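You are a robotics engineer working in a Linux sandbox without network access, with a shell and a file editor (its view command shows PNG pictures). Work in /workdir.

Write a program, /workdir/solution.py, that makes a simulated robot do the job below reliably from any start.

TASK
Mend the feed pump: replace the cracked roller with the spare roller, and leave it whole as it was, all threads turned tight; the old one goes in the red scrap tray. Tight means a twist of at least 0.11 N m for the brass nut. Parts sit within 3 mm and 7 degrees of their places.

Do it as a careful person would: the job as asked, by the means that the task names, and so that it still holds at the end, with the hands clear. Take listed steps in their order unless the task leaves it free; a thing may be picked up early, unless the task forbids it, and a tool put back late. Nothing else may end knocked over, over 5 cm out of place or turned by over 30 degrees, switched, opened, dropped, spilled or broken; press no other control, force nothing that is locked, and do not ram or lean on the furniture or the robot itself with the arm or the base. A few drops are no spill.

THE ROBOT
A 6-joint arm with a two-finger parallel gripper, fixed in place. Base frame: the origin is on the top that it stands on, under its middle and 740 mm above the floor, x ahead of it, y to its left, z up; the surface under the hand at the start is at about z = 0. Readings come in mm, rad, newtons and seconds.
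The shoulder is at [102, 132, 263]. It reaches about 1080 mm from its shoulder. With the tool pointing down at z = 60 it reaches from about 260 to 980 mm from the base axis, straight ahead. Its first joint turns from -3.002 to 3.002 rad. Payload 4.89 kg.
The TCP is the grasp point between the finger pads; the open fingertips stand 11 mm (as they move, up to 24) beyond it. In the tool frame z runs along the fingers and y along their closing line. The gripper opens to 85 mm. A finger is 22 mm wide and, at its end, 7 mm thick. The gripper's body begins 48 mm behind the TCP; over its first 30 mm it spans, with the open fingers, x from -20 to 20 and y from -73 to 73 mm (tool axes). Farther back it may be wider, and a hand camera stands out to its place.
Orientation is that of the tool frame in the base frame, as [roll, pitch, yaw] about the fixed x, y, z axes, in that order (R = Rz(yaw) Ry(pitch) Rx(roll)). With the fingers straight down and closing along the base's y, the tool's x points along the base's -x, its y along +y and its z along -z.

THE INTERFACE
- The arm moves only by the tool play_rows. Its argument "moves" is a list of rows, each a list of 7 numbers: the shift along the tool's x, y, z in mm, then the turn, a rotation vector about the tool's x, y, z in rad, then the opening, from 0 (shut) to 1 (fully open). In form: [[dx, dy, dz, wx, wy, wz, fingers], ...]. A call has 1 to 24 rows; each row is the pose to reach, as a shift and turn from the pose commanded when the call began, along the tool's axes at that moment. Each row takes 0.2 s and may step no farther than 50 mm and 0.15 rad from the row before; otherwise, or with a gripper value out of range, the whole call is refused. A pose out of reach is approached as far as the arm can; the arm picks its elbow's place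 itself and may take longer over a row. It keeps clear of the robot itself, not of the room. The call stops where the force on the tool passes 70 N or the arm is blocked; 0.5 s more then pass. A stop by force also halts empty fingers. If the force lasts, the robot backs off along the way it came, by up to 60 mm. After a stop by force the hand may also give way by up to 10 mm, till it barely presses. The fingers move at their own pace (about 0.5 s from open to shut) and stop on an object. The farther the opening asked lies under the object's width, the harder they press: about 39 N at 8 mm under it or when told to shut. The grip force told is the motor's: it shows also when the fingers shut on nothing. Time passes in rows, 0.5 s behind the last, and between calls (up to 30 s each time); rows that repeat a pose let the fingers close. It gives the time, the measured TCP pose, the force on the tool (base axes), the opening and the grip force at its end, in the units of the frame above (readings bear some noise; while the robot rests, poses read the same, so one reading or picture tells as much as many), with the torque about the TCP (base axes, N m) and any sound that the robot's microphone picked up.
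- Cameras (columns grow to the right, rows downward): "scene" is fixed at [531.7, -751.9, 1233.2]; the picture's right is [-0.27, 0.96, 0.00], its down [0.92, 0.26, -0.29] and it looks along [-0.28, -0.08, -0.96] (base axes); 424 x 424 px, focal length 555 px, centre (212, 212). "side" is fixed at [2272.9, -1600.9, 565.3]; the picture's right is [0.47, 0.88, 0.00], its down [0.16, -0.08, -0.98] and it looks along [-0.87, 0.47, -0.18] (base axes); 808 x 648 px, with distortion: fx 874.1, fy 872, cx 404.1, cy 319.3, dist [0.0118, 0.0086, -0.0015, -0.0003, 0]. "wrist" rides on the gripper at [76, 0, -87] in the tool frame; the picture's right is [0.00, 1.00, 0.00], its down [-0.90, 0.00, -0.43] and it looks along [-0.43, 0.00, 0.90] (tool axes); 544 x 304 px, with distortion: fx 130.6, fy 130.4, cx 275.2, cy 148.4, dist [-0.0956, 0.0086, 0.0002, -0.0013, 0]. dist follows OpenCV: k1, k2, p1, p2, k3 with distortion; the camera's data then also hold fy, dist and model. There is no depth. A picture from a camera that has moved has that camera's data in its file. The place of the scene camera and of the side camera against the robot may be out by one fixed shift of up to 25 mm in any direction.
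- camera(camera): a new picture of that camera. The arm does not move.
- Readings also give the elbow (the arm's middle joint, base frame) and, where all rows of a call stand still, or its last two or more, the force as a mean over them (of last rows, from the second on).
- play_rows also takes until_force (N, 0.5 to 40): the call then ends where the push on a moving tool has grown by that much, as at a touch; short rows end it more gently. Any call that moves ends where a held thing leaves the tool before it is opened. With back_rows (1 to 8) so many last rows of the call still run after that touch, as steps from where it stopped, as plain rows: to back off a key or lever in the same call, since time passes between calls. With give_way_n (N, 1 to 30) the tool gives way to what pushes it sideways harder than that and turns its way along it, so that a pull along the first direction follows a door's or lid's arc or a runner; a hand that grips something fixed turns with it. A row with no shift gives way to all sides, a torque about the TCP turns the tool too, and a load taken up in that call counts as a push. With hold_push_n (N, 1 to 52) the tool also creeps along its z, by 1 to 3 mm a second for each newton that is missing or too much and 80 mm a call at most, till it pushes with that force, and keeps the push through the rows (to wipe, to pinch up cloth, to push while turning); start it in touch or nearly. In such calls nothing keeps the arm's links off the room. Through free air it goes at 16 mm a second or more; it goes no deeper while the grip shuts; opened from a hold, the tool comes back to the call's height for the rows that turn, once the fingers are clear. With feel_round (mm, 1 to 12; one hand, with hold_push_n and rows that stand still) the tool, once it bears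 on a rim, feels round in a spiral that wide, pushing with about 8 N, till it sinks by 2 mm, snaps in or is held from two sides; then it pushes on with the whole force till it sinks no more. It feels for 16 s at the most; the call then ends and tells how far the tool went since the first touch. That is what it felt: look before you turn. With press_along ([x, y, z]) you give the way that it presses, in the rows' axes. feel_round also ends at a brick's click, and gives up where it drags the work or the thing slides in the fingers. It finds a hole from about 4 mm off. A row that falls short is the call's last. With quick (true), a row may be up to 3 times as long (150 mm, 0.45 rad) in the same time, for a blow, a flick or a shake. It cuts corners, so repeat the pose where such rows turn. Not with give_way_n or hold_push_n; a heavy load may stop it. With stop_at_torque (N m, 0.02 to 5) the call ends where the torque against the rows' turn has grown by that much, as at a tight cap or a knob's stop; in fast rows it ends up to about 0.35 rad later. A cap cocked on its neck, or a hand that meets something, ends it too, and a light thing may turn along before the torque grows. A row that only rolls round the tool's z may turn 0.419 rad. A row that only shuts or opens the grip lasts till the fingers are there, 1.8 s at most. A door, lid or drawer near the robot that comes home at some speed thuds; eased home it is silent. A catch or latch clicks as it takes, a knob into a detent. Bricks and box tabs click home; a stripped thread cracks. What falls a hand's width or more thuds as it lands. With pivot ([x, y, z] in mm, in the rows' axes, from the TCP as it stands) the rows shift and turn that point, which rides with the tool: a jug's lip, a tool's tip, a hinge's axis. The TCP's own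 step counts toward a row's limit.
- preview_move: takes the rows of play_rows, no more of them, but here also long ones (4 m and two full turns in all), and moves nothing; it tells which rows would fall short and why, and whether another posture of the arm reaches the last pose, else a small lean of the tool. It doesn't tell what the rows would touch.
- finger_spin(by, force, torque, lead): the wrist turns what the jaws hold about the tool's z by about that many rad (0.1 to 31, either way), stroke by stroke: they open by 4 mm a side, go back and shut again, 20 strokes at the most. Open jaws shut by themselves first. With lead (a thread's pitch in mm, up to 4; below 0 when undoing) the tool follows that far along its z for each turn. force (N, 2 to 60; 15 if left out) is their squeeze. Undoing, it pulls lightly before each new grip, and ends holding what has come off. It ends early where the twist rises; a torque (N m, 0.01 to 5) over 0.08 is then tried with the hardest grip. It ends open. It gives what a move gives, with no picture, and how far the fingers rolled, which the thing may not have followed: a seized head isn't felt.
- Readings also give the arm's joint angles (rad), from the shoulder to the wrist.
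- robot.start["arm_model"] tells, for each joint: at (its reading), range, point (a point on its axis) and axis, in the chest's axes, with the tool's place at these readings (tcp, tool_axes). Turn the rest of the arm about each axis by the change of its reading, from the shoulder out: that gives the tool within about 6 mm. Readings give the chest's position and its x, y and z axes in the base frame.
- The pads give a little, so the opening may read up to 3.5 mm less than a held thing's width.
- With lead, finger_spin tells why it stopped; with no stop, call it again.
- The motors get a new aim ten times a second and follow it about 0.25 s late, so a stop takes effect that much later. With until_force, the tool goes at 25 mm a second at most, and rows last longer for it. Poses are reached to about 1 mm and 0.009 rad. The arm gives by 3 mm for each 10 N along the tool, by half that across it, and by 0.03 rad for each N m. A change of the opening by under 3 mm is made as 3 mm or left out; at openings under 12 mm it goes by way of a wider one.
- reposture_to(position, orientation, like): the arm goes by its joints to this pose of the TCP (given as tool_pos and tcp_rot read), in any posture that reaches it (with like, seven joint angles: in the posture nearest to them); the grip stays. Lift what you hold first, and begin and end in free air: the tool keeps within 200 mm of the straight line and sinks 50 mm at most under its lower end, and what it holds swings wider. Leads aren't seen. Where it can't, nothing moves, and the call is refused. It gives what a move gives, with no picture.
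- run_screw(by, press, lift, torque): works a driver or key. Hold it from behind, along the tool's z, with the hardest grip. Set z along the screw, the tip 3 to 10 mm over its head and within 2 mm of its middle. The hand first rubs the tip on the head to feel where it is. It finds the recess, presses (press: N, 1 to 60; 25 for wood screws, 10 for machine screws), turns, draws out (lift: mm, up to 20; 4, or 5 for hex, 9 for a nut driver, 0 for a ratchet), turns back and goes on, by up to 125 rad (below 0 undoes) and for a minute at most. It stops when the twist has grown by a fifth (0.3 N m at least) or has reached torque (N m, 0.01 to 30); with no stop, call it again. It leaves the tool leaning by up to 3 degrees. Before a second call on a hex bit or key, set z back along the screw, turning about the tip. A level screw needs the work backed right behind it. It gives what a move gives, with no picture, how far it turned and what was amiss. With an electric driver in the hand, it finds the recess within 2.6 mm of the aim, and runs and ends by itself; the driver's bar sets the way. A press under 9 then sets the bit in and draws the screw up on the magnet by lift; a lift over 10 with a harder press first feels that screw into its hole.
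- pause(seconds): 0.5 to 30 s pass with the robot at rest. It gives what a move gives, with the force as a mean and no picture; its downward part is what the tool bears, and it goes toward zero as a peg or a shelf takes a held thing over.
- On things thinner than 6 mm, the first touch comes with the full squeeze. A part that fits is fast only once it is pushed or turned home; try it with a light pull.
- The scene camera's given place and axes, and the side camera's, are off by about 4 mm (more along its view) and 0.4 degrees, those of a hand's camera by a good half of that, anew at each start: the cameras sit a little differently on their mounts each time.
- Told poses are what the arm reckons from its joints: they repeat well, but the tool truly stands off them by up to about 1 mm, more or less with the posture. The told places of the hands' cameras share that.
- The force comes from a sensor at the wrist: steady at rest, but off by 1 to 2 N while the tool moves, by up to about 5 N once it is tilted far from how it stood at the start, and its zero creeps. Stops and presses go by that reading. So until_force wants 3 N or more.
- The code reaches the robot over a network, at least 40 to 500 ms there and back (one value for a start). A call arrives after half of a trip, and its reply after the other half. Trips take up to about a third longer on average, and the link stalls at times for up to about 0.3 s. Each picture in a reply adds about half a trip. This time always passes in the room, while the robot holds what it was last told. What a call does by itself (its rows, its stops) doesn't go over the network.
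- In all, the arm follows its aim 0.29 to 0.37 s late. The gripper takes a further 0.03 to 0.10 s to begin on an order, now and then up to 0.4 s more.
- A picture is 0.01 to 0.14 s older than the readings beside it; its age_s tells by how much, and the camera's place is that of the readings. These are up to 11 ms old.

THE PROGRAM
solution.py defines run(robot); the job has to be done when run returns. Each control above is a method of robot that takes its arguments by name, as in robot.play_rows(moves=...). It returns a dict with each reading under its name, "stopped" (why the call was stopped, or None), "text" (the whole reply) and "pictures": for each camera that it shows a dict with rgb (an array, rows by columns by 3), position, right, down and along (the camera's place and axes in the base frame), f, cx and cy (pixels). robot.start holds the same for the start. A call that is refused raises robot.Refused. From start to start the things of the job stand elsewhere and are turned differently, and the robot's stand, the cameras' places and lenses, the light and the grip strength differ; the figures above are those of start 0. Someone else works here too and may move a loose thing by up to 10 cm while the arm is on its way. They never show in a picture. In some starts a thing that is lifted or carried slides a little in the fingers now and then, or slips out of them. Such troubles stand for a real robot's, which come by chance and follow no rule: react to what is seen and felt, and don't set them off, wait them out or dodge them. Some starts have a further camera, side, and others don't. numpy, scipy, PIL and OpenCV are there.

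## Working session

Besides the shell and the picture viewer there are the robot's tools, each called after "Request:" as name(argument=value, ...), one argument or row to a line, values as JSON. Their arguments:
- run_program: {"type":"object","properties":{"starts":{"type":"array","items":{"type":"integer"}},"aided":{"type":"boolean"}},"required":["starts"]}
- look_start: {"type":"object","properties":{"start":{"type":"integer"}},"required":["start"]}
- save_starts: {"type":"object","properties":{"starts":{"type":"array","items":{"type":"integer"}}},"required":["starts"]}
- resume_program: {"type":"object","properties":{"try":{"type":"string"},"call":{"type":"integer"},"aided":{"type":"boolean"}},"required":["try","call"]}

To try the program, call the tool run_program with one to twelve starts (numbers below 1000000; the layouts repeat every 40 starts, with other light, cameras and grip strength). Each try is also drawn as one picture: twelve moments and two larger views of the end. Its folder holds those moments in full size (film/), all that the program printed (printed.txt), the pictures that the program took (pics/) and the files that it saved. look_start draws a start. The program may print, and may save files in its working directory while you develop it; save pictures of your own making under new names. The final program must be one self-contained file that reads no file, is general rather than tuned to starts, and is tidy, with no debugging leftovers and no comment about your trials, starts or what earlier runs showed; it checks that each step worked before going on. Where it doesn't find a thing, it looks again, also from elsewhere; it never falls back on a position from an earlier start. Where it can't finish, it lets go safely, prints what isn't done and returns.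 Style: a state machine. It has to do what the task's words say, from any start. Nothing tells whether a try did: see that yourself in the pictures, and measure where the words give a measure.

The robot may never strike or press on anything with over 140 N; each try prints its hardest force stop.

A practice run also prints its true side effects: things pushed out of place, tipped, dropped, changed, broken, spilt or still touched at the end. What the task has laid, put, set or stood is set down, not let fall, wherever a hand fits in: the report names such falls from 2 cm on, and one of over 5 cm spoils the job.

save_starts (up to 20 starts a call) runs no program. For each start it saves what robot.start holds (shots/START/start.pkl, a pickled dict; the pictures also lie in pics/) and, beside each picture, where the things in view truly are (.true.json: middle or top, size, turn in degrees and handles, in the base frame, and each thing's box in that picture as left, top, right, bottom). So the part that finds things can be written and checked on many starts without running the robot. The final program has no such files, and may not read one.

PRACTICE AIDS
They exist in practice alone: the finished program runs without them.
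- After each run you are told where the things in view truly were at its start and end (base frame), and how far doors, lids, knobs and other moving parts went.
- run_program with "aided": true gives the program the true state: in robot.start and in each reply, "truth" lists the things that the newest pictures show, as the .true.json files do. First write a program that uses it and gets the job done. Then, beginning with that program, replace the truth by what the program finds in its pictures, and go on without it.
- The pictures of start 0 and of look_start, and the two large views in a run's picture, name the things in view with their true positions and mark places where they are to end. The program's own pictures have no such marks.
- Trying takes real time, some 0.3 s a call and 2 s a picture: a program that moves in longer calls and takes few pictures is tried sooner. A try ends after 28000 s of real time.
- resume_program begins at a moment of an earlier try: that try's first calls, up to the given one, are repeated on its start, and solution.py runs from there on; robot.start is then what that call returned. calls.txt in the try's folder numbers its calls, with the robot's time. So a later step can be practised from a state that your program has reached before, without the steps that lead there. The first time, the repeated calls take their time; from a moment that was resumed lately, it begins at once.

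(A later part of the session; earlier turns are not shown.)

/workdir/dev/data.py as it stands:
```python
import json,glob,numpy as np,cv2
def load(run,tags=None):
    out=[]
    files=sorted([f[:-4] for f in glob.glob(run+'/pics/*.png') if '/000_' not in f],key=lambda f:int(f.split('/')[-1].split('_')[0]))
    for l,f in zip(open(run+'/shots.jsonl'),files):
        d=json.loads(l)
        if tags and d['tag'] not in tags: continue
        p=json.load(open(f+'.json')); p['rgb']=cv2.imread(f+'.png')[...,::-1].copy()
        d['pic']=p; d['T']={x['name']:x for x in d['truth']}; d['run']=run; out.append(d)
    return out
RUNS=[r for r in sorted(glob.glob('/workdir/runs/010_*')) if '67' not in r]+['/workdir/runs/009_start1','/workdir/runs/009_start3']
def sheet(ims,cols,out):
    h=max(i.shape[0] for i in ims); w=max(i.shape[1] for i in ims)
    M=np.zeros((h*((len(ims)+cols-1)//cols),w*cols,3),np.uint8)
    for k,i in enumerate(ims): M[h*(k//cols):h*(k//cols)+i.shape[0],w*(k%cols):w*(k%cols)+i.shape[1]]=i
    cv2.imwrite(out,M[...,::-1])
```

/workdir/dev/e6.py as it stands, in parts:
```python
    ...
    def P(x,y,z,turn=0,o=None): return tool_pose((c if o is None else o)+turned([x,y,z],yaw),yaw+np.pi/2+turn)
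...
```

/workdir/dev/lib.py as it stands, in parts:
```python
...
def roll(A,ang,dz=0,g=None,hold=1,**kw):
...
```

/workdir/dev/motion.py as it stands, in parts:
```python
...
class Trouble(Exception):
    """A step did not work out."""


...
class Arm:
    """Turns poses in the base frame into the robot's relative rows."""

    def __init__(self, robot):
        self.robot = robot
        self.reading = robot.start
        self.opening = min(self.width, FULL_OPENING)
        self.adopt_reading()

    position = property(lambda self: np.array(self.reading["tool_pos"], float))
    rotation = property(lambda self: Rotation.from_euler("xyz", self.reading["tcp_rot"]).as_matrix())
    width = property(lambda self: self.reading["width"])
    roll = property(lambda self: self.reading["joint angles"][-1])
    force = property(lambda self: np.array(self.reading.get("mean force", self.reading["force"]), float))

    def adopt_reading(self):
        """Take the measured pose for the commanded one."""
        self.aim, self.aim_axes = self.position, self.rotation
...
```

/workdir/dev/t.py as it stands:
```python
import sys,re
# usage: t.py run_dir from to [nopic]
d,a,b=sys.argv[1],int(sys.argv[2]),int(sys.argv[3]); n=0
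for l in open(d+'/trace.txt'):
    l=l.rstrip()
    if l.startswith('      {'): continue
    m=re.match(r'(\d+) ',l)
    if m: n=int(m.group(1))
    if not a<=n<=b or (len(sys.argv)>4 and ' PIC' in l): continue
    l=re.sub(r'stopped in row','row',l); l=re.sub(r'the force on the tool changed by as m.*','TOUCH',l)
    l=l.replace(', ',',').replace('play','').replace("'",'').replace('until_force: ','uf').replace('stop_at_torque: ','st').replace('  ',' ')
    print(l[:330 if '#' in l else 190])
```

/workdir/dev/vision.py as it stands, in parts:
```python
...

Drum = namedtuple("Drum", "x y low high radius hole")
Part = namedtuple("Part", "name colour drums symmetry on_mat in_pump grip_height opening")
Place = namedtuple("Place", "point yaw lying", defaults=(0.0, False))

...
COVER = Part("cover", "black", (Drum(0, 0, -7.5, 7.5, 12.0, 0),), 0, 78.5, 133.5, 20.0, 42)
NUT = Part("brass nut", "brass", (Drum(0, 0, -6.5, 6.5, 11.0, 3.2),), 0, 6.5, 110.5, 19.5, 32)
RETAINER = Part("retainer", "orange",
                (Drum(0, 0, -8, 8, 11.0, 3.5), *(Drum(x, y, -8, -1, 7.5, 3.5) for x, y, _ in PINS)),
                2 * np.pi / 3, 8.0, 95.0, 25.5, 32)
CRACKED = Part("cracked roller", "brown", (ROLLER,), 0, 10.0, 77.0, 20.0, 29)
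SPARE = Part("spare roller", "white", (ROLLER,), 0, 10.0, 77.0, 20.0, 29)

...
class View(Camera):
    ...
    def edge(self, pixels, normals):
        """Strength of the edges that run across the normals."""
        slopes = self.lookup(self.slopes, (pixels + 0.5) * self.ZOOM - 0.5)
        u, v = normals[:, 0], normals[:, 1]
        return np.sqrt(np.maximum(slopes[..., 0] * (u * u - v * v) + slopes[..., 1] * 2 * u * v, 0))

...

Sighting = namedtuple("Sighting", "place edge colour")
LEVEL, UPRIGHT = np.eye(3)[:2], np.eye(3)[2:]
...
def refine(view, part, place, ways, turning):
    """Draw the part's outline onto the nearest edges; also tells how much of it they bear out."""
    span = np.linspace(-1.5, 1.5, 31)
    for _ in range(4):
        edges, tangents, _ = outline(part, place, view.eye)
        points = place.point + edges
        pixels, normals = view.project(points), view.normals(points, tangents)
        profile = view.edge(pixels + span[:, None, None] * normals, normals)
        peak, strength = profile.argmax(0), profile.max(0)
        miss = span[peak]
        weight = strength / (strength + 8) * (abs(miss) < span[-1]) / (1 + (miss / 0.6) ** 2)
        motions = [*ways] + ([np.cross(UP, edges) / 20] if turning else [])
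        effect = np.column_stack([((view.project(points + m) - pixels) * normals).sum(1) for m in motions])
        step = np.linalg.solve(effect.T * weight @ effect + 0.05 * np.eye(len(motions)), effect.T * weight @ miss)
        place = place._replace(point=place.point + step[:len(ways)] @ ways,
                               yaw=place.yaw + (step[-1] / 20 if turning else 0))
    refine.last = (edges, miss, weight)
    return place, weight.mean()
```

```bash
cd /workdir; for s in 40 65 50 46 42 49; do grep -B2 -A1 "# cover press" runs/010_start$s/trace.txt | grep play | sed -e 's/, /,/g; s/stopped in row.*/STOP/' | cut -c1-150; done; python3 dev/t.py runs/010_start42 224 232 x;  grep -h "cov\[" runs/010_start56/trace.txt | sed -e 's/, /,/g' | awk '{print $1,$(NF-0)}' | tr '\n' ' ' | cut -c1-900
```

```text
313 play18 {'until_force': 35} t501 p[216.0,-759.7,155.3] F[-3.0,4.2,33.2] Tz0.01 w23.9 J0.031 cov[0.3,0.1,56.3]y0t0  
314 play2  t504 p[215.9,-759.4,155.7] F[0.07,-0.12,0.26] Tz0.0 w41.9 J0.031 cov[-0.0,0.1,56.7]y0t0  
313 play19 {'until_force': 35} t488 p[163.9,-759.8,156.1] F[1.6,6.0,35.0] Tz0.01 w24.1 J-0.038 cov[1.1,-0.3,57.1]y0t0  
314 play2  t491 p[164.0,-760.0,156.2] F[-0.04,0.33,0.32] Tz0.02 w42.2 J-0.038 cov[0.3,0.7,57.2]y0t0  
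322 play18 {'until_force': 35} t526 p[582.9,-491.2,154.2] F[-2.0,6.2,32.0] Tz-0.03 w24.1 J-0.155 cov[-1.1,0.0,56.2]y45t0  
323 play2  t528 p[582.9,-491.2,154.1] F[0.14,0.23,-0.35] Tz-0.02 w41.9 J-0.155 cov[-1.1,0.0,56.1]y45t0  
312 play17 {'until_force': 35} t567 p[618.7,-455.8,153.5] F[-7.2,10.9,31.7] Tz0.04 w23.9 J-0.089 cov[-0.2,-0.0,55.5]y45t0  
313 play2  t570 p[618.7,-455.6,153.5] F[0.0,-0.15,-0.01] Tz0.04 w41.6 J-0.089 cov[-0.4,-0.0,55.5]y45t0  
325 play18 {'until_force': 35} t546 p[265.4,-710.0,154.1] F[-1.1,5.2,1.9] Tz-0.01 w24.0 J0.096 cov[1.1,-0.5,56.1]y0t0  STOP
326 play2  t548 p[265.4,-709.9,154.0] F[-0.2,-0.08,0.21] Tz-0.01 w42.0 J0.096 cov[1.0,-0.5,56.0]y0t0  
309 play18 {'until_force': 35} t522 p[215.3,-759.4,154.2] F[-0.9,10.7,32.3] Tz0.0 w24.1 J0.026 cov[-0.4,-0.4,56.2]y0t0  
310 play2  t524 p[215.3,-759.3,154.2] F[0.03,0.38,0.56] Tz-0.01 w41.4 J0.026 cov[-0.5,-0.4,56.2]y0t0  
224 4 t341 p[265.6,-708.6,169.3] F[-0.2,0.4,-0.3] Tz-0.03 w21.6 J0.099 nut[1.6,-0.5,20.3]y-79t0
  # offset nut 2.31 0.27
226 6 t343 p[267.3,-708.1,146.0] F[-0.4,0.0,-0.5] Tz-0.01 w21.6 J0.101 nut[2.2,-0.4,20.0]y-79t0
228 9 t346 p[267.3,-708.0,145.8] F[0.1,-0.4,-0.2] Tz-0.03 w21.1 J-2.798 nut[2.3,0.7,22.8]y90t0
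229 18 {uf6} t349 p[266.0,-708.2,138.9] F[-0.9,0.1,0.3] Tz-0.01 w21.1 J-2.8 nut[2.0,0.5,22.9]y90t0 row 10: TOUCH
  # nut in row 10: TOUCH
230 3 t350 p[266.0,-708.2,138.9] F[-4.29,0.84,2.32] Tz0.0 w21.1 J-2.798 nut[2.0,0.4,22.9]y90t0
231 15 {st0.06} t356 p[264.9,-708.3,137.8] F[-7.4,0.9,2.8] Tz0.02 w21.1 J2.805 nut[1.6,0.5,22.8]y130t0
  # stroke 0 None
232 4 t358 p[264.9,-708.3,137.8] F[-6.25,0.46,-2.95] Tz0.01 w21.1 J2.805 nut[1.6,0.5,22.8]y130t0
14 cov[0.6,0.1,55.1]y90t0 15 cov[0.6,0.0,55.3]y90t0 17 cov[0.6,-0.1,54.5]y90t0 18 cov[1.2,0.0,55.1]y90t0 20 cov[0.3,0.0,55.4]y90t0 21 cov[0.9,-0.2,55.1]y90t0 22 cov[0.2,-0.1,56.6]y86t0 24 po 25 cov[0.3,-0.1,57.2]y86t0 309 cov[0.8,0.1,55.9]y86t0 310 cov[0.5,0.0,56.0]y86t0 312 cov[-0.1,-0.2,55.8]y86t0 314 cov[-0.4,-0.1,56.6]y86t0 316 cov[-0.3,0.4,56.2]y86t0 317 cov[-0.6,-0.4,56.4]y86t0 319 cov[-0.4,-0.2,56.4]y86t0 320 pos 321 po 322 cov[0.4,0.1,56.1]y86t0 
```

```bash
cd /workdir; cat > dev/p1.py <<'EOF'
"""Mend the feed pump: swap its cracked roller for the spare one.

The job is a state machine (Job). Parts are found in the wrist camera's pictures by fitting
their outlines, every way of the arm is checked against a model of the bench, and every contact
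is made under a force limit. Lengths are in mm, angles in rad, forces in N, in the base frame.
"""
import itertools
from collections import namedtuple
from enum import Enum

import cv2
import numpy as np
from scipy.optimize import least_squares
from scipy.spatial.transform import Rotation

UP = np.array([0.0, 0.0, 1.0])
QUARTER = np.pi / 2


class Trouble(Exception):
    """A step did not work out."""


def wrap(angle, period=2 * np.pi):
    return (angle + period / 2) % period - period / 2


def ramp(value, low, high):
    return np.clip((value - low) / (high - low), 0, 1)


def about_z(angle):
    c, s = np.cos(angle), np.sin(angle)
    return np.array([[c, -s, 0], [s, c, 0], [0, 0, 1]])


def about_y(angle):
    c, s = np.cos(angle), np.sin(angle)
    return np.array([[c, 0, s], [0, 1, 0], [-s, 0, c]])


def level(point, z=0.0):
    return np.array([point[0], point[1], z])


def apart(a, b):
    return np.hypot(a[0] - b[0], a[1] - b[1])


def circle(count):
    angle = np.linspace(0, 2 * np.pi, count, endpoint=False)
    return np.column_stack([np.cos(angle), np.sin(angle), 0 * angle])


class Place(namedtuple("Place", "point yaw lying", defaults=(0.0, False))):
    """Where a thing is. One that lies on its side has its axis along the yaw."""

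    @property
    def axes(self):
        return about_z(self.yaw) @ about_y(QUARTER * self.lying)

    def to_base(self, points):
        return self.point + np.asarray(points, float) @ self.axes.T

    def to_own(self, points):
        return (points - self.point) @ self.axes


# ---------------------------------------------------------------------------- the pump's parts

Drum = namedtuple("Drum", "x y low high radius hole")

# A part is located by the middle of its first drum, by which it is gripped. rest and seat are
# that point's height on the mat and in the pump; the fingertips go down to tips above it.
# A shape repeats after a turn by symmetry (0: it is round). spread and under give the bulk.
Part = namedtuple("Part", "name colour drums symmetry rest seat tips spread opening")

THIRD = 2 * np.pi / 3
PINS = np.array([about_z(k * THIRD) @ [0, -23, 0] for k in range(3)])
ROLLER = Drum(0, 0, -10, 10, 9, 4.2)
RINGS = tuple(Drum(x, y, -8, -1, 7.5, 3.5) for x, y, _ in PINS)

COVER = Part("cover", "black", (Drum(0, 0, -7.5, 7.5, 12, 0),), 0, 78.5, 133.5, -4, 52, 42)
NUT = Part("brass nut", "brass", (Drum(0, 0, -6.5, 6.5, 11, 3.2),), 0, 6.5, 110.5, -4.3, 11, 32)
RETAINER = Part("retainer", "orange", (Drum(0, 0, -8, 8, 11, 3.5), *RINGS), THIRD, 8, 95, 1.5, 31, 32)
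CRACKED = Part("cracked roller", "brown", (ROLLER,), 0, 10, 77, -4, 9, 29)
SPARE = Part("spare roller", "white", (ROLLER,), 0, 10, 77, -4, 9, 29)

BODY_HALF, BODY_TOP = np.array([65.0, 60.0]), 54.0
TRAY_HALF, TRAY_TOP, TRAY_FLOOR = np.array([50.0, 43.0]), 22.0, 4.0
STUD_TOP, PIN_TOP, PITCH = 114.0, 95.0, 1.0


def rollers_on(pins):
    """The sound rollers on these pins of the rotor, as one shape to look for."""
    drums = tuple(ROLLER._replace(x=PINS[k, 0], y=PINS[k, 1]) for k in pins)
    return SPARE._replace(name="rotor", symmetry=2 * np.pi, drums=drums)


def outline(part, place, eye):
    """Edge points, their tangents and surface points that the eye sees, from the part's middle."""
    eye, radial = place.to_own(eye), circle(28)
    along = np.cross(UP, radial)
    edges, tangents, surface = [], [], []
    for drum in part.drums:
        centre = np.array([drum.x, drum.y, 0.0])
        rim = centre + drum.radius * radial
        facing = ((eye - rim) * radial).sum(1) > 0
        for z, cap_seen in ((drum.high, eye[2] > drum.high), (drum.low, eye[2] < drum.low)):
            edges.append(rim[facing | cap_seen] + z * UP)
            tangents.append(along[facing | cap_seen])
            if cap_seen:
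                surface.append(centre + (drum.radius + drum.hole) / 2 * radial[::2] + z * UP)
            if cap_seen and drum.hole:
                edges.append(centre + drum.hole * radial[::2] + z * UP)
                tangents.append(along[::2])
        flanks = facing != np.roll(facing, 1)
        for z in np.linspace(drum.low, drum.high, 7)[1:-1]:
            edges.append(rim[flanks] + z * UP)
            tangents.append(np.tile(UP, (flanks.sum(), 1)))
            if place.lying:
                surface.append(rim[np.roll(facing, 3) & np.roll(facing, -3)][::2] + z * UP)
    edges, tangents, surface = np.vstack(edges), np.vstack(tangents), np.vstack(surface)
    seen, back = in_sight(part, edges, eye), place.axes.T
    return edges[seen] @ back, tangents[seen] @ back, surface[in_sight(part, surface, eye)] @ back


def in_sight(part, points, eye):
    """Which points no other drum of the part hides."""
    sight = (eye - points) / np.linalg.norm(eye - points, axis=1)[:, None]
    trail = points + np.arange(0, 30, 2.0)[:, None, None] * sight
    hidden = np.zeros(len(points), bool)
    for drum in part.drums:
        away = np.hypot(trail[..., 0] - drum.x, trail[..., 1] - drum.y) - drum.radius
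        hidden |= (away[0] > 0.5) & ((away < -0.5) & (trail[..., 2] < drum.high)).any(0)
    return ~hidden


# ---------------------------------------------------------------------------- pictures

MAT_TINT = np.array([-0.20, 0.14])  # log(red / green) and log(blue / green) of the mat
NO_CORRECTION = np.zeros(6)


class Camera:
    """Where a picture was taken from; mount (a shift and a turn) corrects the told place."""

    def __init__(self, picture, mount):
        told = np.column_stack([picture["right"], picture["down"], picture["along"]])
        self.axes = told @ Rotation.from_rotvec(mount[3:]).as_matrix()
        self.eye = picture["position"] + told @ mount[:3]
        self.focal = np.array([picture["f"], picture.get("fy", picture["f"])])
        self.centre = np.array([picture["cx"], picture["cy"]])
        self.distortion = picture.get("dist", np.zeros(5))

    def project(self, points):
        x, y, z = np.moveaxis((points - self.eye) @ self.axes, -1, 0)
        z = np.maximum(z, 0.2 * np.hypot(x, y) + 1e-6)
        x, y = x / z, y / z
        k1, k2, p1, p2, k3 = self.distortion
        r2 = x * x + y * y
        gain = 1 + r2 * (k1 + r2 * (k2 + r2 * k3))
        bent = [x * gain + 2 * p1 * x * y + p2 * (r2 + 2 * x * x),
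                y * gain + p1 * (r2 + 2 * y * y) + 2 * p2 * x * y]
        return np.stack(bent, -1) * self.focal + self.centre

    def normals(self, points, tangents):
        step = self.project(points + 0.1 * tangents) - self.project(points)
        return step[:, ::-1] * [1, -1] / (np.linalg.norm(step, axis=1)[:, None] + 1e-9)


def lookup(image, pixels):
    rows = pixels.reshape(-1, pixels.shape[-2], 2).astype(np.float32)
    return cv2.remap(image, rows, None, cv2.INTER_LINEAR).reshape(pixels.shape[:-1] + image.shape[2:])


class View(Camera):
    """A picture with its edges, and its colours balanced against the mat."""

    ZOOM = 2

    def __init__(self, picture, mount=NO_CORRECTION):
        super().__init__(picture, mount)
        self.picture = picture
        rgb = cv2.GaussianBlur(picture["rgb"].astype(np.float32), (0, 0), 0.6)
        logs = np.log(rgb + 6)
        tint, light = logs[..., ::2] - logs[..., 1:2], logs.mean(2)
        mat_tint, mat_light = MAT_TINT, np.percentile(light, 80)
        for spread in (0.16, 0.08, 0.06):
            mat = (np.linalg.norm(tint - mat_tint, axis=2) < spread) & (light > np.median(light))
            if mat.sum() > 200:
                mat_tint, mat_light = np.median(tint[mat], axis=0), np.median(light[mat])
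        self.tint, self.light = tint - mat_tint + MAT_TINT, light - mat_light
        fine = cv2.resize(rgb, None, fx=self.ZOOM, fy=self.ZOOM, interpolation=cv2.INTER_CUBIC)
        du, dv = (cv2.Scharr(fine, -1, *order) * self.ZOOM / 32 for order in ((1, 0), (0, 1)))
        self.slopes = np.dstack([(du * du - dv * dv).mean(2), 2 * (du * dv).mean(2)])

    def likeness(self, colour):
        """For each pixel, from 0 to 1, how well it has this colour."""
        red, blue = self.tint[..., 0], self.tint[..., 1]
        strength, hue = np.hypot(red, blue), np.degrees(np.arctan2(blue, red))

        def hued(middle, width, least):
            return ramp(abs(wrap(hue - middle, 360)), width, width / 2) * ramp(strength, least / 2, least)

        return {
            "mat": lambda: hued(140, 36, 0.16),
            "teal": lambda: hued(183, 30, 0.14) * ramp(self.light, 0.0, -0.15),
            "red": lambda: hued(0, 26, 0.6),
            "brass": lambda: hued(-75, 22, 0.45),
            "orange": lambda: hued(-45, 24, 0.36),
            "brown": lambda: hued(-45, 34, 0.24),
            "white": lambda: ramp(strength, 0.22, 0.1) * ramp(self.light, -0.6, 0.3),
            "black": lambda: ramp(strength, 0.22, 0.1) * ramp(self.light, -0.35, -0.7),
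        }[colour]().astype(np.float32)

    def colour_at(self, colour, points):
        return lookup(self.likeness(colour), self.project(points))

    def edge(self, pixels, normals):
        """Strength of the edges that run across the normals."""
        slopes = lookup(self.slopes, (pixels + 0.5) * self.ZOOM - 0.5)
        u, v = normals[:, 0], normals[:, 1]
        return np.sqrt(np.maximum(slopes[..., 0] * (u * u - v * v) + slopes[..., 1] * 2 * u * v, 0))


# ---------------------------------------------------------------------------- finding things

LEVEL, PLUMB = np.eye(3)[:2], np.eye(3)[2:]


class Sighting(namedtuple("Sighting", "place edge colour")):
    """A fitted place, and how far the picture bears out the outline and the colour there."""

    score = property(lambda self: self.edge * self.colour)
    sure = property(lambda self: self.edge > 0.17 and self.colour > 0.4)


def match(view, part, guess, reach, swing=0.0, ways=LEVEL):
    """Fit the part within reach (along ways) and swing (in yaw) of a guess."""
    likeness = view.likeness(part.colour)
    steps = np.arange(-reach, reach + 0.5)
    points = guess.point + np.array(list(itertools.product(steps, repeat=len(ways))))[:, None] @ ways
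    trials = []
    for yaw in guess.yaw + np.linspace(-swing, swing, 2 * int(np.ceil(swing / 0.1)) + 1):
        edges, tangents, surface = outline(part, guess._replace(yaw=yaw), view.eye)
        strength = view.edge(view.project(points + edges), view.normals(guess.point + edges, tangents))
        score = (strength / (strength + 6)).mean(1)
        score += 0.5 * lookup(likeness, view.project(points + surface)).mean(1)
        trials.append((score.max(), guess._replace(point=points[score.argmax(), 0], yaw=yaw)))
    place, edge = refine(view, part, max(trials, key=lambda trial: trial[0])[1], ways, swing > 0)
    surface = place.point + outline(part, place, view.eye)[2]
    return Sighting(place, edge, lookup(likeness, view.project(surface)).mean())


def refine(view, part, place, ways, turning):
    """Draw the part's outline onto the nearest edges; also tells how much of it they bear out."""
    span, lever = np.linspace(-1.5, 1.5, 31), 20.0
    for _ in range(4):
        edges, tangents, _ = outline(part, place, view.eye)
        points = place.point + edges
        pixels, normals = view.project(points), view.normals(points, tangents)
        profile = view.edge(pixels + span[:, None, None] * normals, normals)
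        miss, strength = span[profile.argmax(0)], profile.max(0)
        weight = strength / (strength + 8) * (abs(miss) < span[-1]) / (1 + (miss / 0.6) ** 2)
        motions = [*ways, np.cross(UP, edges) / lever * turning]
        effect = np.array([((view.project(points + m) - pixels) * normals).sum(1) for m in motions])
        step = np.linalg.solve(effect * weight @ effect.T + 0.05 * np.eye(len(effect)), effect * weight @ miss)
        place = place._replace(point=place.point + step[:-1] @ ways, yaw=place.yaw + step[-1] / lever)
    return place, weight.mean()


def match_loose(view, part, point, floor, reach):
    """Fit a part that rests on a floor, turned in any way, upright or on its side."""
    seen = [match(view, part, Place(level(point, floor + part.rest)), reach, part.symmetry / 2)]
    if part.spread == part.drums[0].radius:
        lying = match(view, part, Place(level(point, floor + part.spread), 0.0, True), reach, QUARTER)
        seen.append(lying._replace(edge=0.9 * lying.edge))
    return max(seen, key=lambda sighting: sighting.score)


def grid(frame, half, z, step):
    """Points of a level plane round a place, as the rows and columns of a map."""
    x, y = np.meshgrid(*(np.arange(-size, size + step / 2, step) for size in half))
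    return Place(level(frame.point, z), frame.yaw).to_base(np.dstack([x, y, 0 * x]))


def mean_within(image, radius):
    size = 2 * int(round(radius)) + 1
    disc = cv2.getStructuringElement(cv2.MORPH_ELLIPSE, (size, size)).astype(np.float32)
    return cv2.filter2D(image, -1, disc / disc.sum())


def peaks(score, points, distance, least):
    """The points of a map where its score is highest far and near, best first."""
    top = (score >= cv2.dilate(score, np.ones((distance, distance)))) & (score > least)
    return points[top][np.argsort(-score[top])]


def spot_pump(view):
    """Rough places of a teal body with mat round it, anywhere in the arm's reach; best first."""
    points = grid(Place(np.zeros(3)), (1000, 1000), BODY_TOP, 5)
    teal, mat = view.colour_at("teal", points), view.colour_at("mat", points)
    score = (mean_within(teal, 16) - mean_within(teal, 34)) * mean_within(mat, 34)
    return peaks(score, points, 41, 0.02)


def find_box(view, colour, near, half, z, reach):
    """The level rectangle of this colour and half size, its long side along x, or None."""
    points = grid(Place(near), (reach, reach), z, 2)
    mask = (mean_within(view.colour_at(colour, points), 1) > 0.4).astype(np.uint8)
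    mask = cv2.morphologyEx(mask, cv2.MORPH_CLOSE, np.ones((5, 5)))
    boxes = []
    for contour in cv2.findContours(mask, cv2.RETR_EXTERNAL, cv2.CHAIN_APPROX_SIMPLE)[0]:
        (column, row), size, angle = cv2.minAreaRect(contour)
        misfit = abs(np.sort(size)[::-1] - half).max()
        centre = level(points[0, 0]) + [2 * column, 2 * row, 0]
        boxes.append((misfit, Place(centre, np.radians(angle) + QUARTER * (size[0] < size[1]))))
    misfit, box = min(boxes, key=lambda found: found[0], default=(np.inf, None))
    return box if misfit < 0.3 * half[0] else None


def solve_mount(sightings, height):
    """The wrist camera's mount from pictures of one point of known height: (picture, pixel, point)."""
    def misses(values):
        mount, point = values[:6], values[6:]
        seen = [(Camera(picture, mount).project(point) - pixel) / 0.25 for picture, pixel, _ in sightings]
        return np.concatenate([*seen, mount[:3] / 3.0, mount[3:] / 0.006, [(point[2] - height) / 0.6]])

    start = np.append(NO_CORRECTION, np.mean([point for _, _, point in sightings], axis=0))
    result = least_squares(misses, start, loss="soft_l1", x_scale="jac")
    return result.x[:6], 0.25 * np.median(abs(result.fun[:2 * len(sightings)]))
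EOF
cat > dev/v3.py <<'EOF'
import sys,time,pickle; sys.path.insert(0,'/workdir/dev')
from data import *
exec(open('/workdir/dev/p1.py').read())
out=[]
for s in range(40):
    st=pickle.load(open(f'/workdir/shots/{s}/start.pkl','rb')); T={x['name']:x for x in json.load(open(f'/workdir/shots/{s}/pics/000_scene.true.json'))['things']}
    c=T['pump cover']['centre']; P=spot_pump(View(st['pictures']['scene']))
    out.append([int(apart(p,c)) for p in P[:3]])
print(out)
H=[(r,load(r,['high'])[0]) for r in RUNS]
for r in sorted(glob.glob('/workdir/runs/008_*')):
    t,c,m=pickle.load(open(r+'/log.pkl','rb'))[0]; H.append((r,dict(pic=c['pictures']['wrist'],T={x['name']:x for x in c['truth']})))
pickle.dump(H,open('/tmp/H.pkl','wb'))
ims=[]
for r,d in H:
    v=View(d['pic']); c=np.array(d['T']['pump cover']['centre']); yaw=np.radians(d['T']['pump cover']['yaw']); t=d['T']['red scrap tray inside']['top']
    b=find_box(v,'teal',c+[20,-20,0],BODY_HALF,BODY_TOP,160); tr=find_box(v,'red',c,TRAY_HALF,TRAY_TOP*.7,450)
    f=lambda b,c:None if b is None else (np.round((b.point-c)@about_z(yaw))[:2].astype(int).tolist(),round(np.degrees(wrap(b.yaw-yaw,np.pi))))
    print(r[-2:],[int(apart(p,c)) for p in spot_pump(v)[:3]],f(b,c),f(tr,t),end=' | ')
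    g=grid(Place(c,yaw),(400,220),0,4)[::-1]
    ims.append(np.dstack([v.colour_at('red',g)+v.colour_at('white',g),v.colour_at('teal',g)+v.colour_at('white',g),v.colour_at('mat',g)*.7+v.colour_at('white',g)]).clip(0,1)*255)
sheet([cv2.resize(i,None,fx=1.9,fy=1.9).astype(np.uint8) for i in ims],5,'/tmp/a.png')
EOF
python3 dev/v3.py
```

```text
[[28, 173], [56, 296, 435], [46, 328], [25, 1436, 1755], [22, 200], [5, 198], [27, 229], [42, 1472, 204], [52, 1897, 272], [56, 269], [8, 815, 726], [28, 231], [48, 282], [7], [70], [22, 270], [7, 246], [10, 265], [36, 1402, 254], [18, 210], [26, 235], [51, 1764, 212], [36, 206, 1235], [67], [60], [11, 261], [57, 283], [33, 203], [34, 204], [82, 244], [22], [30], [75], [30], [25], [11, 300], [15], [26, 268], [29, 271], [15]]
40 [0, 207] ([-3, 3], 0) ([-5, 2], 0) | 42 [0, 196] ([-2, 0], 0) ([-7, 1], 0) | 44 [0, 244] ([0, 2], 0) ([-2, 1], 0) | 46 [4, 201] ([-1, 2], 0) ([-6, 1], 0) | 49 [0, 187] ([1, 5], 0) ([0, 3], 0) | 50 [2, 188] ([0, 1], 0) ([1, 3], 0) | 52 [1, 198] ([-1, 4], 0) ([-4, 2], 0) | 56 [5] ([-2, 0], 0) ([-7, -2], 0) | 65 [5, 255] ([-2, 1], 0) ([-5, 1], 0) | 69 [5, 202] ([-4, 5], 0) ([-4, 4], 0) | 71 [2, 194] ([0, 3], -1) ([-3, 5], 0) | t1 [1, 195] ([-2, 5], -1) ([-1, 2], 0) | t3 [7, 201] ([-5, 0], 0) ([-8, 1], 0) | t1 [1, 191] ([-1, 4], 0) ([-1, 1], 0) | 10 [3, 196] ([-2, 3], 0) ([-4, 3], 0) | 15 [7, 201] None ([-4, 3], 0) | t2 [0, 199] ([-1, 4], 0) ([0, 5], 0) | 28 [5, 199] ([5, 6], 0) ([5, 4], 0) | t3 [7, 201] ([-5, 0], 0) ([-8, 1], 0) | 30 [0, 205] ([-2, 3], 0) ([-4, 1], 0) | 33 [5, 198] ([-5, 2], 0) ([-9, 2], 0) | 35 [0, 193] ([-2, 6], 0) ([-2, 6], 0) | 38 [2, 193] ([-3, 2], -1) ([-4, 1], 0) | t4 [0, 186] ([-2, 3], 0) ([-3, 3], 0) | t8 [5, 207] ([-2, 1], 0) ([-4, 0], 0) | 
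```

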